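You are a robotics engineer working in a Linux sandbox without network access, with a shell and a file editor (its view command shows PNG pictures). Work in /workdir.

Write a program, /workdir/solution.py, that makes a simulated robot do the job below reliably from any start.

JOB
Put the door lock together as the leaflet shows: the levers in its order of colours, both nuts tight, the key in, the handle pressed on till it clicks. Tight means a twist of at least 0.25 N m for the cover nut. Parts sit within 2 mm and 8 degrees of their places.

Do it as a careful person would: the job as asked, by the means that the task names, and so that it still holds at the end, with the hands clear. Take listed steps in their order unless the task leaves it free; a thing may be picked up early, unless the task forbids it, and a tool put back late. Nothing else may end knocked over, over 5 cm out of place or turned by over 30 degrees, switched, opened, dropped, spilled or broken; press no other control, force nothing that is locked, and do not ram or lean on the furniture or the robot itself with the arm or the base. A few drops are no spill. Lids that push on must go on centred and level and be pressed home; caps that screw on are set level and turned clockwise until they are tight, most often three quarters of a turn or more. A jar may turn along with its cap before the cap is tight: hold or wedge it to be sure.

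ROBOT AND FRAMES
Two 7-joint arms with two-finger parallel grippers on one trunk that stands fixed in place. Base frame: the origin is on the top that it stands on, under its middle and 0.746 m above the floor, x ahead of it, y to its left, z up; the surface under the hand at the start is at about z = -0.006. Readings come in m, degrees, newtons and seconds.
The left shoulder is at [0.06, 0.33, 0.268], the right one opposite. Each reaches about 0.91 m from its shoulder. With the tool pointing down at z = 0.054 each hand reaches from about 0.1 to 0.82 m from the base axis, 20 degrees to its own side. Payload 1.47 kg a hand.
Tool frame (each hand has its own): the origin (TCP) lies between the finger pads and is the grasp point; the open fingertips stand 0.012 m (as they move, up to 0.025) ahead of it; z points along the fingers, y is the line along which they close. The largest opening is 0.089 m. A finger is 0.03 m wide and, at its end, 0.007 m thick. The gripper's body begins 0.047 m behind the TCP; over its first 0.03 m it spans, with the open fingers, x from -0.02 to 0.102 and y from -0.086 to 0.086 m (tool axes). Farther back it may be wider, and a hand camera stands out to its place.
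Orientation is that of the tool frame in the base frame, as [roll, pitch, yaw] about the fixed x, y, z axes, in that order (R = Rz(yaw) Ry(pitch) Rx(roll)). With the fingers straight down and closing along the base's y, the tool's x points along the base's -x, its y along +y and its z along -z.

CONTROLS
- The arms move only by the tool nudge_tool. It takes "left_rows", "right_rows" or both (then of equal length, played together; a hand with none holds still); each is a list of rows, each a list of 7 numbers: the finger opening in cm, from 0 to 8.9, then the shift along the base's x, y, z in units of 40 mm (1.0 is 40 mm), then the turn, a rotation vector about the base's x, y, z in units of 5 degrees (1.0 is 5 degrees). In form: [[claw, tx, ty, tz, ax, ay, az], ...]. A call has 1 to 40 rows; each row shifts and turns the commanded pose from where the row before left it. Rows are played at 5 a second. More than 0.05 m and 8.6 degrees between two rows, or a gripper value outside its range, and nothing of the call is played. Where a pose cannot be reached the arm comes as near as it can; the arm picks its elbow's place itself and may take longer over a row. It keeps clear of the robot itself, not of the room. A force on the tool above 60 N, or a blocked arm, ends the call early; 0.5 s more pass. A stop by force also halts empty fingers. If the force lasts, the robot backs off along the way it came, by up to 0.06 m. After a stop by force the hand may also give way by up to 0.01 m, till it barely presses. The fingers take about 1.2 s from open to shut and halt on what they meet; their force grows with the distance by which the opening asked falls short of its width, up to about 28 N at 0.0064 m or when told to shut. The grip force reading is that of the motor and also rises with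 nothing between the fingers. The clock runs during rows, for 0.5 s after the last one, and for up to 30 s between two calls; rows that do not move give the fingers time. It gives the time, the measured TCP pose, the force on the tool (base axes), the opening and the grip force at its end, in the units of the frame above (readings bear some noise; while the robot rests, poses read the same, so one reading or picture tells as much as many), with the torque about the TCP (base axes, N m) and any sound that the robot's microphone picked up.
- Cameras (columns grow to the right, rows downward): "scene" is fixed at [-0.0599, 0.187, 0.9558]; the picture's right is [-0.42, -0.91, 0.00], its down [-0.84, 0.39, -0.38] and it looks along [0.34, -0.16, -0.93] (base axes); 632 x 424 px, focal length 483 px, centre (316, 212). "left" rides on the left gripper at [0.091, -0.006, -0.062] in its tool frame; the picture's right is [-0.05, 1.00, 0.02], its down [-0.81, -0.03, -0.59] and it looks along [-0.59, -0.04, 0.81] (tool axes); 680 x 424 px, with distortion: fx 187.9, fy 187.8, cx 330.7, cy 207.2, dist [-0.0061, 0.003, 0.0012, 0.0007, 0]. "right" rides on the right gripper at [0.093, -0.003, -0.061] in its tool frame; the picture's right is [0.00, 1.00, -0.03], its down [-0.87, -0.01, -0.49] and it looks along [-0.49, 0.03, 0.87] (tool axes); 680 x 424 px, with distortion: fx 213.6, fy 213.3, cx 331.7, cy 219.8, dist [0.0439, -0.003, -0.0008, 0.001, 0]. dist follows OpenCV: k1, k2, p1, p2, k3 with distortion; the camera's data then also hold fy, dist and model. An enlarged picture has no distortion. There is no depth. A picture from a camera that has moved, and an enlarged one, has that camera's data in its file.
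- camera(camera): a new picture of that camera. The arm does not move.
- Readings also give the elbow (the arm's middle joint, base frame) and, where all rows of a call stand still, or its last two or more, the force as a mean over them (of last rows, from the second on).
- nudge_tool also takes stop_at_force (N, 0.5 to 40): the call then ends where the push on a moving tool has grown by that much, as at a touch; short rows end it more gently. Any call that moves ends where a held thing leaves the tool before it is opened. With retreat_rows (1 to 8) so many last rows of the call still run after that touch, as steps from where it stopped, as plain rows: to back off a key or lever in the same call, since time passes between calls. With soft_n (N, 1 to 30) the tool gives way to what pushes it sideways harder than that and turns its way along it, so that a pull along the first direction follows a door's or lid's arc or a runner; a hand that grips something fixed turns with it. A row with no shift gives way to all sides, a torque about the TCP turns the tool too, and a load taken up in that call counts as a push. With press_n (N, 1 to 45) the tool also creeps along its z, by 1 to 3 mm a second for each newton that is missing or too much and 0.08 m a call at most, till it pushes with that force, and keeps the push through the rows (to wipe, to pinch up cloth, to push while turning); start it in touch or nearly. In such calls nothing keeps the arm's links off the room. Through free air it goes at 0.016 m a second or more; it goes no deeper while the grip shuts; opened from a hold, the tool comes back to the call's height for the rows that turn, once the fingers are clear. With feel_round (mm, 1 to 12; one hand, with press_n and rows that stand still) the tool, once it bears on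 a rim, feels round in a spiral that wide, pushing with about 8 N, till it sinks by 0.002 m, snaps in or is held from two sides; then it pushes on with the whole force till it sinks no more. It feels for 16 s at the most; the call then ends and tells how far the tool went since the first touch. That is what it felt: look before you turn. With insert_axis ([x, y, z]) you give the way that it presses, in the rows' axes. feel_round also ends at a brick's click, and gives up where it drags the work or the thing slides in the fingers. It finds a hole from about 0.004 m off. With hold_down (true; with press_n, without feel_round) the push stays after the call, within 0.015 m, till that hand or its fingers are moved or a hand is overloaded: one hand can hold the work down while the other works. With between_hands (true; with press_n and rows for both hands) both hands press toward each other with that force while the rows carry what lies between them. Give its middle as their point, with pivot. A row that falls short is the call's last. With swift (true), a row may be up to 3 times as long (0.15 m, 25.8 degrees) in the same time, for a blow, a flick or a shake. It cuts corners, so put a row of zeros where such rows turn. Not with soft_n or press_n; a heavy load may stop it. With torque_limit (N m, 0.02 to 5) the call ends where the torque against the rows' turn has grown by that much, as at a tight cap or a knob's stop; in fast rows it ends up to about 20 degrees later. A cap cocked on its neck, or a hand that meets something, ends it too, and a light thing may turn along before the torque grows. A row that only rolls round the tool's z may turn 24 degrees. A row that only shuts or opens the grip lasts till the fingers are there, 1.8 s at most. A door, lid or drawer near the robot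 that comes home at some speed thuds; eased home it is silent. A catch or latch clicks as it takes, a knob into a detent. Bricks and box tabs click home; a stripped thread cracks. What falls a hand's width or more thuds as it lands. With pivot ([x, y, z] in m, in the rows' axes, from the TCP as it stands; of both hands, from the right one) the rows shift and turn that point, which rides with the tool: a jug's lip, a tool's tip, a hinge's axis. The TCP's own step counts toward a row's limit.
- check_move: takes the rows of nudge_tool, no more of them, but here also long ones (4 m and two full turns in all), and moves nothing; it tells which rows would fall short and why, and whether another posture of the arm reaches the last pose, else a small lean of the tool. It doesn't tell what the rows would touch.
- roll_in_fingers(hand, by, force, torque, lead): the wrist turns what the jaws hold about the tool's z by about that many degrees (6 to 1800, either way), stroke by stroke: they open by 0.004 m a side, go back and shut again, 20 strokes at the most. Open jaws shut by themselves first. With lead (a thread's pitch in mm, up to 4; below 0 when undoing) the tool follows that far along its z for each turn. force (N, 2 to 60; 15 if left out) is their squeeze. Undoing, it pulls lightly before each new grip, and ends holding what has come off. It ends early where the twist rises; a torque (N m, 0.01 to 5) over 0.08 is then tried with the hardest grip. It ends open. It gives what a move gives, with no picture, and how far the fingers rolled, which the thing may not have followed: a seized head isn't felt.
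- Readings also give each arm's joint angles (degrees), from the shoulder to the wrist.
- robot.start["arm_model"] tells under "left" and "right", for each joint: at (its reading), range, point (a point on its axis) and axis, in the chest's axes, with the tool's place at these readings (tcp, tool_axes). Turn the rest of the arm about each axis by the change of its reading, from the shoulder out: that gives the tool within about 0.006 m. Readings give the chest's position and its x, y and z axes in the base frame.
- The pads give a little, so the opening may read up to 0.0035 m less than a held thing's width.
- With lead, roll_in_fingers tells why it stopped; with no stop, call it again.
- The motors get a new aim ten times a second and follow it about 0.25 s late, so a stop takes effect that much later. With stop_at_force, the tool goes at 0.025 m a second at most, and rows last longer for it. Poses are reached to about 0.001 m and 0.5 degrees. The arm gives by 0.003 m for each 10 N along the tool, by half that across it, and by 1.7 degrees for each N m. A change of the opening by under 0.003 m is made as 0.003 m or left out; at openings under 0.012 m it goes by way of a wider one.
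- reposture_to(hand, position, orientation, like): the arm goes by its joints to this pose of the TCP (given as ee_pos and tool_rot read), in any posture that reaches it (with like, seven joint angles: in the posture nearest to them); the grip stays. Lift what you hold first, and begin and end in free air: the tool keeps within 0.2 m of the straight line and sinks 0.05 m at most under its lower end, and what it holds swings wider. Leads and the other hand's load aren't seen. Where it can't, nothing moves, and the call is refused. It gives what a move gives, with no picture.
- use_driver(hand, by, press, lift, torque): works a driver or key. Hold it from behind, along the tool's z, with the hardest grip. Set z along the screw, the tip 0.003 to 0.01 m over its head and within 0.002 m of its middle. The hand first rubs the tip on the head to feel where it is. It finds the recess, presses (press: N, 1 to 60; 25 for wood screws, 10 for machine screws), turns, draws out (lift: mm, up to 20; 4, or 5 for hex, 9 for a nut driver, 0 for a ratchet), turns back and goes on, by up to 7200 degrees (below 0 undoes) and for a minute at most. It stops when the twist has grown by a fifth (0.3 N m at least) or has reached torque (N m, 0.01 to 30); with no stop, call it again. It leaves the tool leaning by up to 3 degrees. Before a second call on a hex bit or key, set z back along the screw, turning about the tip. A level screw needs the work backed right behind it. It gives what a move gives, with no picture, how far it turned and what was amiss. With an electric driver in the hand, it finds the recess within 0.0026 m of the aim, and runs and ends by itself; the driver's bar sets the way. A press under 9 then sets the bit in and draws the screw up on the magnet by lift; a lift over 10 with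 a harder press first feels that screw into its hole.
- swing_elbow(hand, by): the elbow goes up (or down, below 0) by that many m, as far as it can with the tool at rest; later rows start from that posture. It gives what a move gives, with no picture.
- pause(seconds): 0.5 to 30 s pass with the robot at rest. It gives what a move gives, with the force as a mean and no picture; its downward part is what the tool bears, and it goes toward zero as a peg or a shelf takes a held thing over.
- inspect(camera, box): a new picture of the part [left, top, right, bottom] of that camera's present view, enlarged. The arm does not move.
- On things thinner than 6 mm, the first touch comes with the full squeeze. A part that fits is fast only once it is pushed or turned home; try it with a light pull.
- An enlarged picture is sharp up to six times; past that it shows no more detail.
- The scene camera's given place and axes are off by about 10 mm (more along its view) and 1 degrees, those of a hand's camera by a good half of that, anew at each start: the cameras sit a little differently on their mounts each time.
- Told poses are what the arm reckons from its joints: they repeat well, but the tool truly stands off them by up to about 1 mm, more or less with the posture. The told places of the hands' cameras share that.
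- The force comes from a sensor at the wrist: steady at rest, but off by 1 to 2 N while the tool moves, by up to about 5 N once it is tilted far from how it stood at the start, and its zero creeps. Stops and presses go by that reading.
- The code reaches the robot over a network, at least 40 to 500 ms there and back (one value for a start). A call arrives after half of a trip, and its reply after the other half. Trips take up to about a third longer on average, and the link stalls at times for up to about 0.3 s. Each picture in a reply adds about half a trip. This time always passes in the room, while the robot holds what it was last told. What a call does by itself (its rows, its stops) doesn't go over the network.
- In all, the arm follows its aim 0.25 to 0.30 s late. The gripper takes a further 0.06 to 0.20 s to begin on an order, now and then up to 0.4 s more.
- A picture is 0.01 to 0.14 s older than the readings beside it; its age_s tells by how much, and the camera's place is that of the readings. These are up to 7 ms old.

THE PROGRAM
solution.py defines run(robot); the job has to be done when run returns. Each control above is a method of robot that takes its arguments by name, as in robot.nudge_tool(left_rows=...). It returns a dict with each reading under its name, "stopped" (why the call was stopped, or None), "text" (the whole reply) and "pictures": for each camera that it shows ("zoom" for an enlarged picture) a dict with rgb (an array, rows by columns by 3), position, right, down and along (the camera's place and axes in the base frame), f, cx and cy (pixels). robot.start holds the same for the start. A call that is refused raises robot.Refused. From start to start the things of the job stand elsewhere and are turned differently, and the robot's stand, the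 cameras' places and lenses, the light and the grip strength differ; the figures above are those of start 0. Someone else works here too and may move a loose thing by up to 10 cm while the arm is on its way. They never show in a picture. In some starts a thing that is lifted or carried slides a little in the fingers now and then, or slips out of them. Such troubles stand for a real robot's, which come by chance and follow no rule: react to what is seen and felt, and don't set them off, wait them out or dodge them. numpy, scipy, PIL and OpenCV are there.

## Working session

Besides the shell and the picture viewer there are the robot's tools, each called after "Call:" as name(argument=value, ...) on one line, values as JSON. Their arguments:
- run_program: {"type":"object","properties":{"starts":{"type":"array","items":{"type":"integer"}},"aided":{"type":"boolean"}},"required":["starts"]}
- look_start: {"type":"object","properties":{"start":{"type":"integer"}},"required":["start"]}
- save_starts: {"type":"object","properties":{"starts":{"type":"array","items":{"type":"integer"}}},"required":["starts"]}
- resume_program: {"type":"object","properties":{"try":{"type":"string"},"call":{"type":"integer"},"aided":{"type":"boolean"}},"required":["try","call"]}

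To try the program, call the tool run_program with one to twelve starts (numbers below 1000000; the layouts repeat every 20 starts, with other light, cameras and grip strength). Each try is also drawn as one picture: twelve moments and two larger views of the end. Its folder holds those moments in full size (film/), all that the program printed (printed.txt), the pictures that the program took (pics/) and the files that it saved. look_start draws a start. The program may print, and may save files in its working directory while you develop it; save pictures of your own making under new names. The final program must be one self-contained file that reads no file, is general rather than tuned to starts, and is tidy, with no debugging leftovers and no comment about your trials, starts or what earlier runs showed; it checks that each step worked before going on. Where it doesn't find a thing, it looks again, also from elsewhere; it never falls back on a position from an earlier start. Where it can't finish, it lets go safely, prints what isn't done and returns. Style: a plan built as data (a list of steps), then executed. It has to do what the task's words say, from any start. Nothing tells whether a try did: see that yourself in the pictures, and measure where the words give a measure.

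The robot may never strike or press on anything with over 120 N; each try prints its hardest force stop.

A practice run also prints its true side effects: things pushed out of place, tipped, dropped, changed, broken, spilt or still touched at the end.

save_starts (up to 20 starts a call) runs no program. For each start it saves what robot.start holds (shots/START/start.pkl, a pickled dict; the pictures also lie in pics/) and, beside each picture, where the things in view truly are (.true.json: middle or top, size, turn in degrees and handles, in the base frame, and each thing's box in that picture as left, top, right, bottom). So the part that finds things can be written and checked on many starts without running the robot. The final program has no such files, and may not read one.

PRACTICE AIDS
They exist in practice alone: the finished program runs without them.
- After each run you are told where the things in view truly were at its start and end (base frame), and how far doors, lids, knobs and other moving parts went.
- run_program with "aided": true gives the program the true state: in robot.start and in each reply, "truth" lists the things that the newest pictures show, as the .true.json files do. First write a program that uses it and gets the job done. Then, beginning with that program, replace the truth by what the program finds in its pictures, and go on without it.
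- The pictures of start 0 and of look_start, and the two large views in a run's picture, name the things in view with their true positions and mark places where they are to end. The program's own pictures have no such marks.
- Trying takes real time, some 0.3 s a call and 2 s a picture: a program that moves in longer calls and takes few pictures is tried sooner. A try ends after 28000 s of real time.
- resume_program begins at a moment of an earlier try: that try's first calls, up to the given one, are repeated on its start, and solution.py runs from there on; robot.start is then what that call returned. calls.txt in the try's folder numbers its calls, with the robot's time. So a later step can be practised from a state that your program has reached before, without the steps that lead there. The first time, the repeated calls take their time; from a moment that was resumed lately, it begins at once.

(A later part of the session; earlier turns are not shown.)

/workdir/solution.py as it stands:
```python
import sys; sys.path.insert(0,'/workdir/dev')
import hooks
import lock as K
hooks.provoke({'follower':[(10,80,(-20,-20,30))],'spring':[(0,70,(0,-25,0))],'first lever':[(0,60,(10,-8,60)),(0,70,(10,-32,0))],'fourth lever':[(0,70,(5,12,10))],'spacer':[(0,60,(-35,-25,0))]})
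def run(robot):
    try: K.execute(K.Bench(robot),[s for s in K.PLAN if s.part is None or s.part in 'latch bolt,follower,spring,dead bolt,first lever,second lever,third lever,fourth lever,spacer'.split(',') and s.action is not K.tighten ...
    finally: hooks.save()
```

```bash
cd /workdir && cat src/71_*.py src/72_*.py src/80_*.py
```

```text
# ---------------------------------------------------------------- working with shut fingertips

def touch(bench, part, pushes):
    """Brings shut fingertips down on a part; the nearer arm is the stiffer. Gives the arm and the pose aimed at."""
    anchor, place = (part, part.place) if part.fitted is None else (bench.case, bench.case.place @ part.seat)
    options = []
    for arm, push in itertools.product(bench.arms, pushes):
        cost, T, q = approach(bench, arm, part, place, push)
        options.append((cost + push.cost + (norm(place[:3, 3] - SHOULDER[arm.hand]) / 250) ** 2, q, arm, T, push))
    cost, q, arm, T, push = cheapest(options)
    if cost == np.inf:
        raise Setback(f"no hand gets to the {part.name}")
    tool = inv(anchor.place) @ T @ push.tool
    arm.travel(q)
    arm.calibrate()
    arm.grip(40)
    arm.move(pose(z=40) @ anchor.place @ tool)
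    measure_loose(bench, arm, anchor)
    arm.grip(0)
    if arm.creep(pose(z=14) @ anchor.place @ tool, 6, 5) or not arm.lower(18, 3):
        part.fitted, part.lost = None, True
        raise Setback(f"the {part.name} is not under the fingers")
    return arm, anchor.place @ tool


def slides(part, things, tool):
    """The level moves that a part and the shut fingers on it can make without running into things."""
    def free(move):
        return things.holds(apply(move, lifted)).mean() < 0.01 and leeway(move @ tool, 0, points) > least

    middle, points = pose(*apply(part.place, part.shape.middle)), things.surface()
    lifted, least = apply(pose(z=1.5) @ part.place, part.shape.surface()), min(leeway(tool, 0, points) - 0.5, 0)
    for way, turn in itertools.product(disc(1, n=12), (0, -1.5, 1.5)):
        moves = (middle @ pose(*way * length, 0, turn * length) @ inv(middle) for length in range(4, 41, 4))
        yield from itertools.takewhile(free, moves)


def drag(bench, part):
    """Draws a part that is hemmed in to where there is more room to grip it."""
    def promise(move):
        room = max((leeway(move @ there, gap, points) for there, gap in options), default=0)
        return min(room, 3) - norm((move @ tool - tool)[:3, 3]) / 40

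    part.hemmed_in = False
    arm, tool = touch(bench, part, shortlist(bench, part, part.improvised_pushes()))
    things, improvised = bench.surroundings(part), sorted(part.improvised_grips(), key=lambda grip: grip.cost)
    options = [(part.place @ grip.tool, grip.width + 5) for grip in improvised[:300:2]]
    points = things.surface()[::2]
    points = points[bench.beside(part, points) < 90]
    move = max(slides(part, things, tool), key=promise, default=pose())
    part.lost = bench.case.lost = True
    arm.press(5, 4, move @ arm.aim, step=2, turn=3)
    arm.rise()
    bench.seek(bench.case)
    bench.seek(part)


def tuck_in(bench, spring):
    """Pushes the spring down into its pocket, where the fingers that brought it have no room."""
    set_in(bench, spring)
    arm, home = touch(bench, spring, grips((0, 0, SPRING_RADIUS * bench.size), 0, 90))
    for force in (6, 12):
        if arm.tool[2, 3] > home[2, 3] + 0.8:
            arm.press(force, 8)
    seated = arm.tool[2, 3] < home[2, 3] + 2
    arm.rise()
    spring.fitted, spring.lost = spring.seat if seated else None, not seated
    if not seated:
        raise Setback("the spring does not go down")


def press_home(bench, handle):
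    """Presses the handle down till it clicks, from the top of its bend toward its socket so that it does not jam."""
    for slant in (0.22, 0.14, 0.3):
        set_in(bench, handle)
        if not any(arm.clicked for arm in bench.arms):
            arm, _ = touch(bench, handle, grips((1.5, 0, HANDLE_TOP * bench.size), 0, 0, 180))
            arm.push_till_click(slant * bench.case.place[:3, 0], 50)
            arm.rise()
    if not any(arm.clicked for arm in bench.arms):
        raise Setback("the handle does not click")
# ---------------------------------------------------------------- working with both hands

MEETING = 320.0, 0.0, 190.0
STAND_OFF = 70.0


@dataclass
class Stance:
    """An arm at work: its tool's pose, the posture from which it comes in, and the room that it takes."""
    arm: Arm
    tool: np.ndarray
    outside: np.ndarray
    strain: float
    spheres: tuple


def stances(bench, arm, tools, up=50, back=25, roll=0):
    """The stances for those of the tool poses that the arm can come to, from so far up and back, and roll in."""
    for tool in tools:
        strain, outside = bench.room.best_posture(arm.hand, pose(z=up) @ tool @ pose(z=-back), tool)
        if strain < np.inf:
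            rolls = np.outer(np.arange(0, roll + 1, 30) - roll / 2, np.eye(7)[6])
            sweep = nearest_posture(arm.hand, tool, outside) + rolls
            centres, radii, links = arm_spheres(arm.hand, sweep)
            spheres = centres[:, links < 8].reshape(-1, 3), np.tile(radii[links < 8], len(sweep))
            yield Stance(arm, tool, outside, strain + bench.room.strain(arm.hand, sweep).mean(), spheres)


def teams(ones, others):
    """The pairs of stances that keep clear of each other, each with its cost."""
    for one, other in itertools.product(ones, others):
        gap = sphere_gap(*one.spheres, *other.spheres)
        if gap > 12:
            yield one.strain + other.strain + 30 * np.exp(-gap / 20), one, other


def choose_meeting(bench, arm):
    """The cheapest way to pass the held part to the other hand: cost, the two stances, and the new grip."""
    best, other = NO_WAY, arm.other
    for grip in arm.part.takeovers(arm.hold):
        cost = grip.cost + onward(bench, other, arm.part, grip) if grip.cost + 10 < best[0] else np.inf
        if cost < best[0]:
            given, taken = (pose(*-grip.frame[:3, 3]) @ tool for tool in (inv(arm.held), grip.tool))
            turn, _ = Rotation.align_vectors(SHOULDER[other.hand] - SHOULDER[arm.hand], (given - taken)[:3, 2])
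            for yaw, roll in itertools.product((-30, 0, 30), range(0, 360, 30)):
                T = pose(*MEETING, yaw) @ rotation(1, roll) @ twist((0, 0, 0, *turn.as_rotvec(degrees=True)))
                for strain, giver, taker in teams(stances(bench, arm, [T @ given], 0, STAND_OFF),
                                                  stances(bench, other, [T @ taken], 0, STAND_OFF)):
                    best = cheapest([best, (cost + strain, (giver, taker), grip)])
    return best


def take_over(arm, grip):
    """Looks at the part in the other hand while coming closer, and takes it; then the empty hand draws back."""
    giver, idle, views = arm.other, arm, []
    part, place = giver.part, giver.tool @ giver.held
    try:
        for back in (STAND_OFF, 30, 12):
            if arm.creep(place @ grip.tool @ pose(z=-back), 6, 5):
                raise Setback("the hands have met")
            views.append(arm.look(apply(place, part.shape.sample(200)), 1.3))
        place = match(part.shape, place, views, (1, 1, 1, 0.5, 0.5, 0.5), reach=3).pose
        arm.creep(place @ grip.tool @ pose(z=0.5), 5, 3)
        if not close_on(arm, part, grip, inv(arm.tool) @ place):
            raise Setback(f"the fingers missed the {part.name}")
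        idle = giver
    finally:
        idle.part = None
        idle.grip((grip if idle is arm else giver.hold).width + 10)
        idle.move(idle.aim @ pose(z=-20), idle.aim @ pose(z=-STAND_OFF), step=10)


def hand_over(bench, arm):
    """Passes a part from a spare grip to the other hand, if there is a way; gives the arm that then holds it."""
    cost, team, grip = choose_meeting(bench, arm)
    if cost == np.inf:
        return arm
    (giver, taker), other = team, arm.other
    arm.travel(giver.outside)
    other.calibrate()
    other.grip(grip.width + 10)
    arm.move(giver.tool)
    measure_held(bench, arm)
    other.go(taker.outside)
    take_over(other, grip)
    for way in (to_seat, to_vacancy):
        cost, place, q = way(bench, other, other.part, grip)
        if cost < np.inf:
            other.source = q, place @ inv(other.held)
    return other
# ---------------------------------------------------------------- the plan

@dataclass
class Step:
    text: str
    action: callable
    part: str = None


def stand_clear(bench):
    for arm in sorted(bench.arms, key=lambda arm: -norm(arm.joints - HOME[arm.hand])):
        arm.park()


PLAN = [
    Step("find the case", find_case),
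    Step("read the leaflet", read_leaflet),
    Step("find the parts", find_parts),
    Step("put the latch bolt in", set_in, "latch bolt"),
    Step("put the follower in", set_in, "follower"),
    Step("put the spring in", set_in, "spring"),
    Step("tuck the spring down", tuck_in, "spring"),
    Step("put the dead bolt in", set_in, "dead bolt"),
    *(Step(f"put the {lever} in", set_in, lever) for lever in LEVERS),
    Step("put the spacer on", set_in, "spacer"),
    Step("put the cover on", set_in, "cover"),
    Step("put the first nut on", set_in, "first nut"),
    Step("tighten the first nut", tighten, "first nut"),
    Step("put the second nut on", set_in, "second nut"),
    Step("tighten the second nut", tighten, "second nut"),
    Step("put the key in", set_in, "key"),
    Step("stand the key upright", straighten, "key"),
    Step("put the spindle in", set_in, "spindle"),
    Step("put the rose on", set_in, "rose"),
    Step("put the handle on", set_in, "handle"),
    Step("press the handle home", press_home, "handle"),
    Step("bring the hands clear", stand_clear),
]
ATTEMPTS = 14


def back_off(bench):
    """Lifts the hands after a setback; a part that has left the fingers counts as lost below them."""
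    for arm in bench.arms:
        with contextlib.suppress(Setback):
            if arm.part and not arm.holding:
                release(arm)
            arm.rise()


def persist(bench, step):
    """Does a step, trying afresh after each setback."""
    for _ in range(ATTEMPTS):
        try:
            return step.action(bench, bench.parts[step.part]) if step.part else step.action(bench)
        except Setback as setback:
            print(f"Setback: {setback}.")
            back_off(bench)
    raise Defeat(f"{ATTEMPTS} attempts to {step.text} failed")


def give_up(bench):
    for arm in bench.arms:
        with contextlib.suppress(Setback):
            if arm.part:
                put_back(arm)
    back_off(bench)
    with contextlib.suppress(Setback):
        stand_clear(bench)


def execute(bench, plan):
    for k, step in enumerate(plan):
        try:
            persist(bench, step)
        except Defeat as defeat:
            give_up(bench)
            print(f"Stopped: {defeat}. Not done: {', '.join(step.text for step in plan[k:])}.")
            return
    print("The lock is together.")


def run(robot):
    execute(Bench(robot), PLAN)
```

```bash
cd /workdir && cat src/45_*.py src/55_*.py
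```

```text
# ---------------------------------------------------------------- searching pictures for a shape

class Chart:
    """Pictures redrawn as seen from straight above, at any height, to search for things that lie level."""
    DIRECTIONS = 12

    def __init__(self, views, low, high, cell=1.25):
        self.views, self.low, self.cell, self.pitch = views, np.array(low[:2], float), cell, 2.4 * cell
        self.cells = ((np.array(high[:2]) - self.low) / self.cell).astype(int)
        self.layers = {}

    def picture(self, z):
        """The plane at height z, two pixels a cell, each from the view that sees it best, and that view's number."""
        size, step = tuple(2 * self.cells), self.cell / 2
        x, y = (np.linspace(a, a + n * self.cell, n // 4) for a, n in zip(self.low, self.cells))
        points = np.stack([*np.meshgrid(x, y), np.full((len(y), len(x)), z)], -1).reshape(-1, 3)
        merit = np.array([view.merit(points) for view in self.views])
        source = np.where(merit.max(0) > 0, merit.argmax(0), 255).astype(np.uint8).reshape(len(y), -1)
        source = cv2.resize(source, size, interpolation=cv2.INTER_NEAREST)
        plane = np.array([[step, 0, self.low[0] - step / 2], [0, step, self.low[1] - step / 2], [0, 0, z], [0, 0, 1]])
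        tone = np.zeros((*source.shape, 3), np.float32)
        for k, view in enumerate(self.views):
            lens = np.array([[view.focal, 0, view.centre[0], 0], [0, view.focal, view.centre[1], 0], [0, 0, 1, 0]])
            blur = max(0.5 * step * view.focal / abs(view.camera[2, 3] - z), 0.1)
            warped = cv2.warpPerspective(cv2.GaussianBlur(view.tone, (0, 0), blur), lens @ inv(view.camera) @ plane,
                                         size, flags=cv2.INTER_LINEAR | cv2.WARP_INVERSE_MAP,
                                         borderMode=cv2.BORDER_REPLICATE)
            cv2.copyTo(warped, np.uint8(source == k), tone)
        return tone, source

    def layer(self, level):
        """For each direction, how surely an edge that runs that way lies at each cell."""
        if level not in self.layers:
            tone, source = self.picture(level * self.pitch)
            gx, gy = (cv2.Sobel(tone, -1, k, 1 - k, scale=1 / 8) for k in (1, 0))
            c, s = (cv2.blur(v @ np.ones(3, np.float32), (3, 3)) for v in (gy * gy - gx * gx, -2 * gx * gy))
            power = np.hypot(c, s) + 1e-12
            strength = power / (power + 0.016 ** 2 + 0.15 * cv2.dilate(power, np.ones((5, 5))))
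            strength[cv2.morphologyEx(source, cv2.MORPH_GRADIENT, np.ones((5, 5))) > 0] = 0
            maps = []
            for a in np.arange(self.DIRECTIONS, dtype=np.float32) * np.float32(2 * np.pi / self.DIRECTIONS):
                aligned = np.clip(2.5 * (c * np.cos(a) + s * np.sin(a)) / power - 1.4, 0, 1)
                fine = cv2.dilate(np.uint8(255 * strength * aligned), np.ones((3, 3)))
                maps.append(cv2.resize(fine, tuple(self.cells), interpolation=cv2.INTER_AREA))
            self.layers[level] = np.uint8(np.clip(maps - 0.5 * np.mean(maps, axis=0, dtype=np.float32), 0, 255))
        return self.layers[level]

    def search(self, shape, z, yaws, count, allowed=None):
        """The likeliest poses of a shape at height z, within a range of yaws, whose middle is at an allowed place."""
        span = yaws[1] - yaws[0]
        p, t, w = shape.outline(np.array([0.0, 0.0, 1e5]))
        pick = np.searchsorted(np.cumsum(w), (np.arange(90) + 0.5) * w.sum() / 90)
        middle = np.r_[(p.min(0) + p.max(0))[:2] / 2, 0]
        p, t = p[pick] - middle, t[pick]
        reach = int(norm(p[:, :2]).max() / self.cell) + 2
        levels = np.rint((p[:, 2] + z) / self.pitch).astype(int)
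        layers = {k: np.pad(self.layer(k), ((0, 0), (reach, reach), (reach, reach))) for k in set(levels)}
        nx, ny = self.cells
        best, best_yaw = np.zeros((ny, nx), np.uint16), np.zeros((ny, nx), np.float32)
        for yaw in np.linspace(*yaws, int(np.radians(span) * reach / 1.6) + 1, endpoint=False):
            shifts = np.rint(apply(pose(yaw=yaw), p)[:, :2] / self.cell).astype(int) + reach
            ways = np.rint((np.degrees(np.arctan2(t[:, 1], t[:, 0])) + yaw) * self.DIRECTIONS / 180).astype(int)
            score = np.zeros_like(best)
            for (i, j), level, way in zip(shifts, levels, ways % self.DIRECTIONS):
                score += layers[level][way, j:j + ny, i:i + nx]
            best_yaw[score > best] = yaw
            np.maximum(best, score, out=best)
        if allowed:
            spots = self.low + self.cell * np.mgrid[:nx:4, :ny:4].T
            best *= cv2.resize(np.uint8(allowed(np.insert(spots, 2, z, axis=-1))), (nx, ny))
        found = []
        for _ in range(count):
            j, i = np.unravel_index(best.argmax(), best.shape)
            spot = pose(*(self.low + self.cell * np.array([i, j])), z, best_yaw[j, i])
            found += [spot @ pose(yaw=flip) @ pose(*-middle) for flip in (0, 180) if flip < span or not flip]
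            cv2.circle(best, (int(i), int(j)), 7, 0, -1)
        return found

    def candidates(self, shape, z, yaws=(0, 360), count=6, allowed=None, height_slack=0.7, stretch=1e-6):
        """Searches for a shape, and rates each find by the pictures from the two places that see it best."""
        stations = [list(group) for _, group in itertools.groupby(self.views, lambda view: view.station)]
        slack, found = (2, 2, height_slack, 0.1, 0.1, 4), []
        for guess in self.search(shape, z, yaws, count, allowed):
            points = apply(guess, shape.sample(30))
            merit = np.array([np.max([view.merit(points) for view in views], axis=0).mean() for views in stations])
            best = np.argsort(-merit)[:2]
            fits = [fit(shape, guess, stations[k], slack, 2.4 * self.cell, stretch) for k in best]
            found.append(replace(fits[0], score=np.average([f.score for f in fits], weights=merit[best] ** 3 + 1e-9)))
        return ranked(found)


def tumbled_fits(shape, attitudes, views, point, reach):
    """Searches each picture round a point for a shape in many attitudes; all together tell its height."""
    def in_sight(fits):
        most = max(found.seen for found in fits)
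        return ranked(found for found in fits if found.seen >= 0.45 * most)

    fits, slack = [], (3, 3, 4, 8, 8, 4)
    for view in views:
        chart = Chart([view], point - reach, point + reach, max(0.9, shape.extent.max() / 70))
        guesses = (guess @ attitude for attitude in attitudes for lying in [shape.moved(attitude)]
                   for guess in chart.search(lying, point[2] - lying.middle[2], (0, 360), 2)[::2])
        for glimpse in ranked(match(shape, guess, [view], (2, 2, 1, 8, 8, 5), sure=0) for guess in guesses)[:25]:
            ray = unit(view.camera[:3, 3] - apply(glimpse.pose, shape.middle))
            fits += [match(shape, pose(*ray * up) @ glimpse.pose, views, slack, sure=0) for up in (-9, 0, 9, 18)]
    return in_sight([match(shape, found.pose, views, slack, (0, 0, 0, 10, 10, 0)) for found in in_sight(fits)[:12]])
# ---------------------------------------------------------------- driving an arm

WIDE_OPEN = 89.0
BARE_HAND = np.array([(x, y, 25.0) for x in (-16, 16) for y in (-45, 45)] + [(102, 0, -47)])


class Setback(Exception):
    """Something went wrong that a fresh attempt may mend."""


def camera_pose(picture):
    T = pose(*1000 * np.asarray(picture["position"]))
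    T[:3, :3] = Rotation.from_matrix(np.c_[picture["right"], picture["down"], picture["along"]]).as_matrix()
    return T


class Arm:
    """One arm with its gripper and its camera."""

    def __init__(self, robot, hand, readings, room):
        self.robot, self.hand, self.readings, self.room = robot, hand, readings, room
        self.other = self.part = self.hold = self.held = self.source = None
        self.aim = self.tool = self.told_pose()
        self.station, self.offers = self.joints, 0
        self.opening, self.calibrated, self.pressing, self.clicked = WIDE_OPEN, False, False, False
        self.lens = robot.camera(camera=hand)["pictures"][hand]
        self.told_mount = self.mount = inv(self.tool) @ camera_pose(self.lens)

    def reading(self, name):
        return np.array(self.readings[f"{self.hand}_{name}"], float)

    def told_pose(self):
        T = pose(*1000 * self.reading("ee_pos"))
        T[:3, :3] = Rotation.from_euler("xyz", self.reading("tool_rot"), degrees=True).as_matrix()
        return T

    @property
    def joints(self):
        return self.reading("joint angles") * JOINT_SIGN[self.hand]

    @property
    def gap(self):
        return 1000 * float(self.reading("finger_gap"))

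    @property
    def holding(self):
        return self.part is not None and self.gap > max(self.hold.width - 4, self.opening + 1.2)

    @property
    def load(self):
        """Points of the hand and of what it holds, in the tool's frame."""
        return BARE_HAND if self.part is None else np.vstack([BARE_HAND, apply(self.held, self.part.shape.sample(40))])

    @property
    def fingers(self):
        return draw_fingers(self.gap).moved(self.tool)

    @property
    def spheres(self):
        """Centres and radii of the spheres that enclose the arm and what it holds."""
        centres, radii, _ = arm_spheres(self.hand, self.joints)
        points = apply(self.tool, self.load[len(BARE_HAND):])
        return np.vstack([centres, points]), np.r_[radii, np.full(len(points), 8)]

    def call(self, control, **arguments):
        try:
            reply = getattr(self.robot, control)(**arguments)
        except self.robot.Refused as refusal:
            raise Setback(f"the robot refused {control}: {refusal}") from refusal
        self.readings.update(reply)
        self.tool = self.told_pose()
        self.clicked |= bool(re.search("heard.*(snap|click)", reply["text"]))
        return reply

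    def move(self, *targets, step=25.0, turn=8.0, **options):
        """Goes straight through the tool poses, by at most `step` and `turn` a row."""
        rows, targets = [], [skirting(target) for target in targets]
        for a, b in itertools.pairwise((self.aim, *targets)):
            shift, swing = b[:3, 3] - a[:3, 3], turn_of(b @ inv(a))
            n = int(max(norm(shift) / step, norm(swing) / turn)) + 1
            rows += [[self.opening / 10, *(shift / 40 / n).tolist(), *(swing / 5 / n).tolist()]] * n
        for first in range(0, len(rows), 40):
            reply = self.call("nudge_tool", **{f"{self.hand}_rows": rows[first:first + 40]}, **options)
            if reply["stopped"]:
                break
        miss = np.inf if reply["stopped"] or "press_n" in options else norm((self.tool - targets[-1])[:3, 3])
        self.aim = targets[-1] if miss < 10 and "out of reach" not in reply["text"] else self.tool
        if miss > 20 and (miss < np.inf or not options):
            self.room.refused[self.hand] += [self.station, self.joints]
            raise Setback(f"the {self.hand} hand did not get there: {reply['stopped'] or 'out of reach'}")
        return reply

    def creep(self, target, force=4.0, step=1.0):
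        """Goes toward a pose until it touches something; tells whether it did."""
        return bool(self.move(target, step=step, stop_at_force=force)["stopped"])

    def lower(self, depth, force=4.0, step=1.0):
        return self.creep(pose(z=-depth) @ self.aim, force, step)

    def weigh(self):
        self.call("pause", seconds=0.6)
        return -self.reading("ft_force")[2]

    def press(self, force, rows=1, *targets, **options):
        """Pushes straight down for some rows, and on the way through any further poses."""
        self.pressing = True
        self.move(*[self.aim] * rows, *targets, press_n=force, insert_axis=[0, 0, -1], **options)

    def push_till_click(self, slant, force):
        """Pushes down ever harder, with a sideways share that is kept as given, then eases off along the same way."""
        way = [self.aim]
        while len(way) < 35 and not self.clicked and norm((self.tool - way[0])[:3, 3]) < 10:
            *aside, up = self.reading("ft_force")
            if up > force:
                break
            way.append(pose(*(aside + up * slant[:2]) / 2, -2) @ way[-1])
            self.move(way[-1], stop_at_force=15)
            self.aim = way[-1]
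        self.move(*way[::-1], pose(z=10) @ way[0], step=5)

    def lift_off(self):
        """Ends a push; the arm has sprung under it, so the tool only follows after a while."""
        start = self.tool[2, 3]
        for _ in range(8):
            if self.pressing:
                self.move(pose(z=15) @ self.aim, step=5)
                self.pressing = self.tool[2, 3] < start + 10

    def rise(self):
        """Lifts the hand and its load straight up, clear of the things on the table."""
        self.lift_off()
        lack = self.room.table + HOVER - apply(self.aim, self.load)[:, 2].min()
        if lack > 1:
            self.move(*(pose(z=lack * share) @ self.aim for share in np.linspace(0.2, 1, int(lack / 15) + 2) ** 2))

    def grip(self, opening):
        if opening != self.opening:
            self.opening = float(opening)
            self.call("nudge_tool", **{f"{self.hand}_rows": [[self.opening / 10] + [0.0] * 6]})

    def reposture(self, q):
        """Turns the joints evenly to a posture; tells whether the robot would."""
        T = link_poses(self.hand, q)[-1]
        try:
            reply = self.call("reposture_to", hand=self.hand, position=(T[:3, 3] / 1000).tolist(),
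                              orientation=Rotation.from_matrix(T[:3, :3]).as_euler("xyz", degrees=True).tolist(),
                              like=(q * JOINT_SIGN[self.hand]).tolist())
        except Setback:
            return False
        self.aim = self.tool if reply["stopped"] else T
        if reply["stopped"]:
            raise Setback(f"the {self.hand} arm was stopped: {reply['stopped']}")
        return True

    def follow(self, stations):
        """Goes through postures. A refused stretch is taken in short steps, close to a base by straight ones."""
        for goal in itertools.filterfalse(self.reposture, stations):
            steps = np.linspace(self.joints, goal, int(norm(goal - self.joints) / 30) + 2)[1:]
            for q in itertools.filterfalse(self.reposture, steps):
                self.move(link_poses(self.hand, q)[-1])
                if norm(q - self.joints) > 40:
                    raise Setback(f"the {self.hand} arm does not get into its posture")

    def go(self, goal):
        """Goes to a posture through free air; one that it cannot get to is shunned from then on."""
        stations, self.station = route(self.room, self.hand, self.joints, goal, self.load, self.other.spheres), goal
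        try:
            if not stations:
                raise Setback(f"the {self.hand} arm finds no free way")
            self.follow(stations)
        except Setback:
            self.room.refused[self.hand].append(goal)
            raise

    def park(self):
        if norm(self.joints - HOME[self.hand]) > 20:
            self.go(HOME[self.hand])

    def travel(self, goal):
        """Goes to a posture once the other arm is out of the way."""
        self.other.park()
        self.go(goal)

    def look(self, points, margin=1.1):
        """An enlarged picture that holds as many of the points as the camera sees."""
        lens = self.lens
        ahead = apply(inv(self.tool @ self.mount), points)
        ahead = np.clip(ahead / np.maximum(ahead[:, 2:], 1), -2, 2)
        matrix = np.array([[lens["f"], 0, lens["cx"]], [0, lens.get("fy", lens["f"]), lens["cy"]], [0, 0, 1]])
        uv = cv2.projectPoints(ahead, np.zeros(3), np.zeros(3), matrix, np.array(lens.get("dist", [0] * 5), float))[0]
        size = np.array(lens["rgb"].shape[1::-1])
        low, high = np.clip([uv.min((0, 1)), uv.max((0, 1))], 0, size)
        half = size * np.clip(margin * ((high - low) / size).max(), 1 / 6, 0.9) / 2
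        middle = np.clip((low + high) / 2, half, size - half)
        frame = np.rint(np.r_[middle - half, middle + half]).astype(int).tolist()
        picture = self.call("inspect", camera=self.hand, box=frame)["pictures"]["zoom"]
        self.tool = tool = camera_pose(picture) @ inv(self.told_mount)
        return View(picture["rgb"], tool @ self.mount, picture["f"], np.array([picture["cx"], picture["cy"]]) - 0.5,
                    (self.fingers + self.other.fingers).weighted(0), tool)

    def calibrate(self):
        """Finds how the camera truly sits on the hand from pictures of the fingers."""
        if self.calibrated:
            return
        self.grip(WIDE_OPEN)
        fingers = draw_fingers(self.gap)
        points = fingers.edges[:, :3]
        views = [replace(self.look(apply(self.tool, points[side * points[:, 1] > 0]), 1.4), screens=Shape())
                 for side in (-1, 1)]
        tool, slack = views[-1].tool, (4, 4, 4, 0.6, 0.6, 0.6)
        starts = (tool @ pose(*shift) for shift in itertools.product((-9, -3, 3, 9), repeat=3))
        best = max((fit(fingers, start, views, slack, 8) for start in starts), key=lambda f: f.score)
        best = fit(fingers, best.pose, views, slack, 1)
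        if best.score < 0.55:
            raise Setback(f"the {self.hand} camera cannot make out the fingers")
        self.mount, self.calibrated = inv(best.pose) @ tool @ self.mount, True
```

```bash
cd /workdir && cat src/30_*.py; cat dev/full.py dev/hooks.py dev/drop.sh dev/sum.sh
```

```text
# ---------------------------------------------------------------- drawings of things

EDGE_SPACING = 1.0


@dataclass
class Shape:
    """Edges are rows of point, tangent, the two face normals, rounding radius and weight.

    Solids are upright prisms (frame, outline segments, bottom, top) that hide what lies behind them.
    """
    edges: np.ndarray = field(default_factory=lambda: np.zeros((0, 14)))
    solids: tuple = ()

    def __add__(self, other):
        return Shape(np.vstack([self.edges, other.edges]), self.solids + other.solids)

    def moved(self, T):
        size = norm(T[:3, 0])
        e = self.edges.copy()
        e[:, :3] = apply(T, e[:, :3])
        e[:, 3:12] = (e[:, 3:12].reshape(-1, 3) @ T[:3, :3].T / size).reshape(-1, 9)
        e[:, 12] *= size
        return Shape(e, tuple((T @ frame, *rest) for frame, *rest in self.solids))

    def scaled(self, size):
        return self.moved(np.diag([size, size, size, 1.0]))

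    def weighted(self, weight):
        return Shape(self.edges * np.r_[np.ones(13), weight] if weight else self.edges[:0], self.solids)

    def stressed(self, height, weight):
        """The same with another weight on the edges below a height."""
        low = self.edges[:, 2] < height
        return Shape(self.edges[~low], self.solids) + Shape(self.edges[low]).weighted(weight)

    @property
    def middle(self):
        return (self.edges[:, :3].min(0) + self.edges[:, :3].max(0)) / 2

    @property
    def extent(self):
        return np.ptp(self.surface(), axis=0)

    def sample(self, count):
        return self.edges[np.linspace(0, len(self.edges) - 1, count).astype(int), :3]

    def surface(self):
        """Points on the edges and round the bars."""
        p, t, r = self.edges[:, :3], self.edges[:, 3:6], self.edges[:, 12:13]
        u = unit(np.cross(t, (0.01, 0.02, 1)))
        bars = r[:, 0] > 2
        rings = [p + r * (c * u + s * np.cross(t, u)) for c, s in disc(1, n=8)]
        return np.vstack([p + r * unit(self.edges[:, 6:9] + self.edges[:, 9:12])] + [ring[bars][::3] for ring in rings])

    def hides(self, points, eye, skip=0.5):
        """Which points have a solid between them and the eye, not counting the first `skip` mm."""
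        hidden = np.zeros(len(points), bool)
        start = (skip / norm(eye - points))[:, None]
        for frame, segments, bottom, top in self.solids:
            p = apply(inv(frame), points)
            d = apply(inv(frame), eye) - p + 1e-9
            corners = np.c_[[segments.min((0, 1)), segments.max((0, 1))], [bottom, top]]
            spans = np.sort((corners[:, None] - p) / d, axis=0)
            near = ~hidden & (np.maximum(spans[0].max(1), start[:, 0]) <= np.minimum(spans[1].min(1), 1))
            p, d, t0 = p[near], d[near], start[near]
            a, e = segments[:, 0], segments[:, 1] - segments[:, 0]
            wx, wy = a[:, 0] - p[:, :1], a[:, 1] - p[:, 1:2]
            det = d[:, :1] * e[:, 1] - d[:, 1:2] * e[:, 0] + 1e-12
            t, u = (wx * e[:, 1] - wy * e[:, 0]) / det, (wx * d[:, 1:2] - wy * d[:, :1]) / det
            crosses = (u >= 0) & (u < 1)
            enter, leave = np.maximum(spans[0][near, 2:], t0), spans[1][near, 2:]
            hidden[near] = (crosses & (t > enter) & (t < leave)).any(1) | ((crosses & (t > enter)).sum(1) % 2 == 1)
        return hidden

    def holds(self, points):
        """Which points lie inside a solid."""
        return self.hides(points, points + (0, 0, 0.01), 0)

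    def outline(self, eye):
        """Points, tangents and weights of the edges that show from the eye."""
        e = self.edges
        p, t, a, b, r = e[:, :3], e[:, 3:6], e[:, 6:9], e[:, 9:12], e[:, 12]
        view = unit(eye - p)
        faces = ((a * view).sum(1) > 0).astype(int) + ((b * view).sum(1) > 0)
        faces[(faces == 2) & (r > 5)] = 0
        faces[norm(a) == 0] = 1
        out = unit(np.cross(t, view))
        out[(out * (a + b)).sum(1) < 0] *= -1
        p = p + r[:, None] * np.where(faces[:, None] == 2, unit(a + b), out)
        weight = e[:, 13] * np.where((faces == 2) & (r > 0.2), 0.35, 1) * norm(np.cross(t, view))
        keep = np.flatnonzero(faces)
        keep = keep[~self.hides(p[keep], eye, 0.5 + 2.5 * np.minimum(r[keep], 1))]
        return p[keep], t[keep], weight[keep]


def edge_rows(points, tangent, a, b, radius=0.0, weight=1.0):
    columns = [np.broadcast_to(c, np.shape(points)) for c in (points, tangent, a, b)]
    return Shape(np.c_[np.hstack(columns), np.tile([radius, weight], (len(points), 1))])


def line(start, end, a, b, radius=0.0, spacing=EDGE_SPACING):
    """A straight edge between two faces with the normals a and b; a long one counts less for its length."""
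    start, end, a, b = (np.asarray(v, float) for v in (start, end, a, b))
    n = max(int(norm(end - start) / spacing - 0.437), 1)
    points = np.linspace(start, end, n + 2)[1:-1] - radius * (a + b) / (1 + a @ b)
    return edge_rows(points, unit(end - start), a, b, radius, min(1, (20 / n) ** 0.6))


def rod(start, end, radius):
    """The two flanks of a round bar."""
    return line(start, end, (0, 0, 0), (0, 0, 0), radius) + line(end, start, (0, 0, 0), (0, 0, 0), radius)


def tube(path, radius):
    """The two flanks of a bent bar."""
    tangent = unit(np.gradient(path, axis=0))
    return edge_rows(path, tangent, 0, 0, radius) + edge_rows(path, -tangent, 0, 0, radius)


def disc(radius, x=0.0, y=0.0, n=20):
    a = np.linspace(0, 2 * np.pi, n, endpoint=False)
    return np.c_[x + radius * np.cos(a), y + radius * np.sin(a)]


def rectangle(x0, x1, y0, y1):
    return [(x0, y0), (x1, y0), (x1, y1), (x0, y1)]


def rounded(x0, x1, y0, y1, radius):
    arcs = disc(radius, n=12)[(3 * np.arange(2, 6)[:, None] + np.arange(4)) % 12]
    return (np.array(rectangle(x0 + radius, x1 - radius, y0 + radius, y1 - radius))[:, None] + arcs).reshape(-1, 2)


def solid(loops, bottom, top):
    segments = np.vstack([np.stack([loop, np.roll(loop, -1, 0)], 1) for loop in loops])
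    return Shape(solids=((np.eye(4), segments.astype(float), bottom, top),))


def prism(outline, bottom, top, holes=(), radius=0.0, skip=()):
    """An upright prism; loops run anticlockwise, and the sides numbered in `skip` get no edges."""
    loops = [np.array(outline, float)] + [np.array(hole, float)[::-1] for hole in holes]
    shape, side = solid(loops, bottom, top), itertools.count()
    for loop in loops:
        ahead = np.roll(loop, -1, 0)
        normals = np.c_[unit(ahead - loop)[:, ::-1] * (1, -1), np.zeros(len(loop))]
        for p, q, before, normal in zip(loop, ahead, np.roll(normals, 1, 0), normals):
            if next(side) in skip:
                continue
            shape += line((*p, top), (*q, top), normal, (0, 0, 1), radius)
            shape += line((*p, bottom), (*q, bottom), normal, (0, 0, -1), radius).weighted(0.6)
            if np.cross(before, normal)[2] > 0.6:
                shape += line((*p, bottom), (*p, top), before, normal, radius)
    return shape


def box(x0, x1, y0, y1, bottom, top, radius=0.0):
    return prism(rectangle(x0, x1, y0, y1), bottom, top, radius=radius)


def marking(outline, z, spacing=EDGE_SPACING):
    up = (0, 0, 1)
    return sum((line((*p, z), (*q, z), up, up, 0, spacing) for p, q in zip(outline, np.roll(outline, -1, 0))), Shape())


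def turned(profile, x=0.0, y=0.0):
    """A round body; the profile (radius, height) runs up its outside, then inward and down its bore."""
    profile = np.array(profile, float)
    steps = unit(np.diff(np.vstack([profile[0] - (1, 0), profile, profile[-1] - (1, 0)]), axis=0))
    shape = Shape()
    for k, (r, z) in enumerate(profile):
        ring = np.c_[disc(1, n=int(4.37 * r) + 16), np.zeros(int(4.37 * r) + 16)]
        a, b = (ring * s[1] - (0, 0, s[0]) for s in steps[k:k + 2])
        shape += edge_rows(ring * r + (0, 0, z), np.cross((0, 0, 1), ring), a, b, weight=1 if k else 0.6)
    bore = [disc(profile[-1, 0] * 1.02)] if profile[-1, 1] < profile[:, 1].max() else []
    for (r0, z0), (r1, z1) in itertools.pairwise(profile):
        if z1 > z0:
            shape += solid([disc(min(r0, r1))] + bore, z0, z1)
            if r0 == r1:
                shape += rod((0, 0, z0), (0, 0, z1), r0)
    return shape.moved(pose(x, y))
import sys; sys.path.insert(0,'/workdir/dev')
import hooks
import lock as K
hooks.STATE['echo']=False
def run(robot):
    try: K.run(robot)
    finally: hooks.save(truth=robot.start.get('truth'))
"""dev only: logs calls, stores views and checkpoints"""
import pickle,time,os,glob,sys,traceback,numpy as np,cv2
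import lock as K
np.set_printoptions(precision=2,suppress=True,linewidth=200)
import builtins
LOG=open('log.txt','a',buffering=1)
def print(*a): builtins.print(*a,file=LOG)
def both(*a): print('PRINT',*a); STATE['echo'] and builtins.print(*a)
K.print=both
VIEWS=[];FITS=[];STATE={'tag':'','verbose':True,'echo':False};CK={}
def pack(v,**k):
    return dict(jpg=cv2.imencode('.jpg',v.rgb[...,::-1],[cv2.IMWRITE_JPEG_QUALITY,96,cv2.IMWRITE_JPEG_SAMPLING_FACTOR,cv2.IMWRITE_JPEG_SAMPLING_FACTOR_444])[1],camera=v.camera,focal=v.focal,centre=v.centre,tool=v.tool,**k)
_look=K.Arm.look
def look(self,*a,**k):
    v=_look(self,*a,**k); v.n=len(VIEWS)
    VIEWS.append(pack(v,hand=self.hand,gap=self.gap,tag=STATE['tag'],call=N[0],q={h:np.array(self.readings[h+'_joint angles'])*K.JOINT_SIGN[h] for h in K.HANDS},truth=self.readings.get('truth')))
    return v
K.Arm.look=look
_call=K.Arm.call
N=[2]
def call(self,control,**a):
    N[0]+=1
    try: r=_call(self,control,**a)
    except K.Setback as e: print('   #%d REFUSED'%N[0],e); raise
    if control in('inspect','camera'): return r
    ex=[l for l in r['text'].split('\n') if l.strip() and not l.startswith(('left_','right_','chest','time_s','head pan')) and 'allow' not in l]
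    o={k:v for k,v in a.items() if not k.endswith('rows') and k not in('hand','position','orientation','like')}
    if STATE['verbose'] or r['stopped']:
        print('   #%d t%.0f %s %s'%(N[0],self.readings['time_s'],self.hand[0],control[:5]),self.tool[:3,3].round(1),'g%.1f'%self.gap,'F',self.reading('ft_force'),*( [self.joints.round(),'cl%.0f'%self.room.clearance(self.hand,self.joints)] if control=='reposture_to' else []),o or '',' '.join(ex).replace(': the force on the tool changed by as much as was asked; the commanded pose now lies on the row\'s line, as far along as the tool got',' TOUCH')[:500])
    return r
K.Arm.call=call
_move=K.Arm.move
MISS=[]
def move(self,*t,**k):
    r=_move(self,*t,**k)
    if not r['stopped']: MISS.append((N[0],*(self.tool-t[-1])[:3,3],*K.turn_of(self.tool@K.inv(t[-1]))))
    return r
K.Arm.move=move
_follow=K.Arm.follow
def follow(self,st):
    _follow(self,st); MISS.append((-N[0],*(self.tool-self.aim)[:3,3],*K.turn_of(self.tool@K.inv(self.aim))))
K.Arm.follow=follow
_match=K.match
def match(shape,guess,views,*a,**k):
    if k.get('sure')==0: return _match(shape,guess,views,*a,**k)
    t=time.process_time(); f=_match(shape,guess,views,*a,**k); fr=sys._getframe(1); L=fr.f_locals
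    name=L.get('name') or getattr(L.get('part'),'name','gauge'); M=K.pose(*shape.middle)
    print('      fit%d v%s %s: %.2f seen %.0f'%(len(FITS),getattr(views[-1],'n','?'),name,f.score,f.seen),K.twist_of(K.inv(guess@M)@f.pose@M),'%.1fs'%(time.process_time()-t),'CONFIRM' if len(views)>1 else '')
    FITS.append(dict(name=name,shape=K.Shape(shape.edges.astype(np.float32),shape.solids),guess=guess,views=[getattr(v,'n',None) for v in views],fit=f,args=(a,k)))
    return f
K.match=match
_cand=K.Bench.sightings
def cand(self,*a,**k):
    t=time.process_time(); R=_cand(self,*a,**k)
    print('   cand',a[0].name,' '.join('%.2f(%d,%d,%d y%d t%d)'%(f.score,*f.pose[:3,3],K.yaw_of(f.pose),K.tilt_of(f.pose)) for f in R[:5]),'%.0fs'%(time.process_time()-t))
    return R
K.Bench.sightings=cand
K.Arm.__getstate__=lambda s:{k:({a:b for a,b in v.items() if a!='pictures'} if k=='readings' else dict(v,rgb=np.zeros((424,680,0))) if k=='lens' else v) for k,v in s.__dict__.items() if k!='robot'}
K.Bench.__getstate__=lambda s:dict(s.__dict__,views=[])
def checkpoint(tag,bench,**k):
    STATE['tag']=tag; CK[tag]=pickle.dumps(dict(bench=bench,N=N[0],**k)); print('== %s call %d cpu %.0f'%(tag,N[0],time.process_time()))
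def restore(robot,run,tag):
    D=pickle.loads(pickle.load(open(glob.glob('/workdir/runs/%s*/ck.pkl'%run)[0],'rb'))[tag]); b=D['bench']
    r=dict(robot.pause(seconds=.5)); N[0]=D['N']+1
    for a in b.arms: a.robot,a.readings=robot,r; a.tool=a.told_pose()
    if isinstance(b.room.refused,list): b.room.refused=K.Room().refused
    new=K.list_parts(b.size)
    for n,p in new.items():
        for f in KEEP:
            if hasattr(b.parts[n],f): setattr(p,f,getattr(b.parts[n],f))
    for a in b.arms:
        if a.part: a.part=new[a.part.name]
    b.parts=new
    return D
KEEP=('place','fitted','lost','colour','disturbed','tried','home','hemmed_in')
def save(**k):
    pickle.dump(CK,open('ck.pkl','wb')); pickle.dump(dict(views=VIEWS,fits=FITS,miss=MISS,**k),open('views.pkl','wb'))
_persist=K.persist
def persist(bench,step):
    if step.part: checkpoint(step.action.__name__+' '+step.part,bench)
    return _persist(bench,step)
K.persist=persist
def resume(robot,run,tag,skip=0,count=99):
    b=restore(robot,run,tag)['bench']
    k=[s.action.__name__+' '+(s.part or '') for s in K.PLAN].index(tag)
    K.execute(b,K.PLAN[k+skip:k+skip+count]); checkpoint('end',b); return b
_held=K.measure_held
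def measure_held(b,arm,**k):
    _held(b,arm,**k); f=arm.hold.frame; print('      held',K.twist_of(K.inv(f)@arm.hold.tool@arm.held@f),'to seat',K.twist_of(K.inv(arm.part.nearest(b.case.place@arm.part.seat,arm.tool@arm.held))@arm.tool@arm.held))
K.measure_held=measure_held
_lead=K.lead_in
def lead_in(b,arm,part,seat):
    _lead(b,arm,part,seat); print('   DEPTH',K.twist_of(K.inv(b.case.place@seat)@arm.tool@arm.held))
K.lead_in=lead_in
_accept=K.Bench.accept
def accept(b,p):
    was=p.fitted is not None; r=_accept(b,p); T=K.inv(b.case.place)@p.place
    if not was and p.disturbed: print('   FITTED' if r else '   LOOSE',p.name,K.twist_of(K.inv(p.nearest(p.seat,T))@T))
    return r
K.Bench.accept=accept
_choose=K.choose
def choose(b,p):
    if p.fallen: CK['choose %d'%len(VIEWS)]=pickle.dumps(dict(bench=b,N=N[0],part=p.name))
    t=time.process_time(); r=_choose(b,p); print('   CHOOSE' if p.fallen else '   choose',r[0].hand,K.twist_of(r[1].frame).round(),'lean',r[1].lean,'w %.1f cost %.0f'%(r[1].width,r[1].cost),'SPARE'*r[1].spare,'room %.1f'%K.leeway(r[2]@r[1].tool,r[1].width+5,b.surroundings(p).surface()),'at',K.twist_of(r[2]).round(),'v%d %.0fs'%(len(VIEWS),time.process_time()-t)); return r
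K.choose=choose
_ex=K.Bench.examine
def examine(b,p,point):
    t=time.process_time(); f=_ex(b,p,point); print('   EXAMINED %s at'%p.name,point.round(),'-> %.2f'%f.score,K.apply(f.pose,p.shape.middle).round(1),'up',f.pose[2,:3],'low %.1f'%(K.apply(f.pose,p.shape.surface())[:,2].min()-b.room.table),'v%d %.0fs'%(len(VIEWS)-1,time.process_time()-t)); return f
K.Bench.examine=examine
_ru=K.Bench.rummage
def rummage(b,p,point):
    t=time.process_time(); f=_ru(b,p,point); print('   EXAMINED/RUMMAGED %s at'%p.name,point.round(),'-> %.2f'%f.score,K.apply(f.pose,p.shape.middle).round(1),'up',f.pose[2,:3],'low %.1f'%(K.apply(f.pose,p.shape.surface())[:,2].min()-b.room.table),'v%d %.0fs'%(len(VIEWS)-1,time.process_time()-t)); return f
K.Bench.rummage=rummage
_seek=K.Bench.seek
def seek(b,p):
    CK['seek %d'%len(VIEWS)]=pickle.dumps(dict(bench=b,N=N[0],part=p.name)); print('   SEEK',p.name,len(VIEWS)); return _seek(b,p)
K.Bench.seek=seek
_cm=K.choose_meeting
def cm(b,arm):
    t=time.process_time(); r=_cm(b,arm); print('   MEETING %.1f'%r[0],*([r[2].lean,[s.tool[:3,2] for s in r[1]],'gap %.0f'%K.sphere_gap(*r[1][0].spheres,*r[1][1].spheres)] if r[1] else []),'%.0fs'%(time.process_time()-t)); return r
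K.choose_meeting=cm
def provoke(drops):
    """practice only: name -> (tilt, height of lowest point, where): lets a part fall once to exercise the rescue"""
    _pick=K.pick
    def pick(b,p):
        todo=drops.get(p.name)
        if not todo or b.beside(b.case,K.apply(p.place,p.shape.middle))<5: return _pick(b,p)
        tilt,h,where=todo[0] if isinstance(todo,list) else todo; full=p.leaning_grips
        if tilt>70: p.leaning_grips=[g for g in full if g.lean==28 and not g.spare]
        try: arm=_pick(b,p)
        finally: p.leaning_grips=full
        if arm.hold.spare: return arm
        drops[p.name]=todo[1:] if isinstance(todo,list) else None
        if isinstance(where,tuple):
            T=b.case.place@K.pose(*where[:2],h,where[2])@K.pose(*-p.shape.middle); opts=[]
            for A in p.alike(T):
                tool=A@K.inv(arm.held)@K.rotation(1,tilt); opts.append((*b.room.best_posture(arm.hand,K.pose(z=130-h)@tool,tool),tool))
            c,q,tool=K.cheapest(opts)
            if c==np.inf: return arm
            arm.travel(q); arm.move(tool); print('   DROP',p.name,where)
            arm.grip(arm.hold.width+25); arm.weigh(); arm.rise(); arm.grip(0)
            raise K.Setback('practice drop')
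        xy=b.expected(p) if where is None else K.apply(b.case.place@p.seat,p.shape.middle)[:2] if where=='seat' else b.parts[where].home[:2,3]
        opts=[]
        for t in range(tilt,-1,-5):
            for yaw in range(0,360,20):
                tool=K.pose(yaw=yaw)@arm.aim@K.rotation(1,t); P=K.apply(tool@arm.held,p.shape.sample(60))
                tool=K.pose(*(xy-P.mean(0)[:2]),b.room.table+h-P[:,2].min())@tool
                c,q=b.room.best_posture(arm.hand,K.pose(z=125-h)@tool,tool); opts.append((c+(not tilt)*abs(K.wrap(yaw)),q,tool))
            if min(o[0] for o in opts)<60: break
        c,q,tool=K.cheapest(opts); arm.travel(q); arm.creep(tool,6,5)
        print('   DROP',p.name,'tilt %.0f'%K.tilt_of(arm.tool@arm.held))
        arm.grip(arm.hold.width+25); arm.weigh(); arm.rise(); arm.grip(0)
        raise K.Setback('practice drop')
    K.pick=pick
#!/bin/bash
# drop.sh "name,name" "{'name':(tilt,height,where)}"
cat > /workdir/solution.py <<F
import sys; sys.path.insert(0,'/workdir/dev')
import hooks
import lock as K
hooks.provoke($2)
def run(robot):
    try: K.execute(K.Bench(robot),[s for s in K.PLAN if s.part is None or s.part in '$1'.split(',') and s.action is not K.tighten])
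    finally: hooks.save()
F
#!/bin/bash
# sum.sh RUN: setbacks, sounds, slips per start
for d in /workdir/runs/$1*; do echo "--- $(basename $d)"; awk '/^== /{tag=$0; sub(/ cpu.*/,"",tag)} /Trying|Setback|LOOSE|EXAMINED|MEETING|CHOOSE|DROP|together|Stopped|heard|left the tool|feel_round|REFUSED|GAVE/{if(tag!=last){print tag; last=tag}; l=$0; if(l==prev){n++} else {print substr(l,1,'${2:-170}')}; prev=l}' $d/log.txt; done
```

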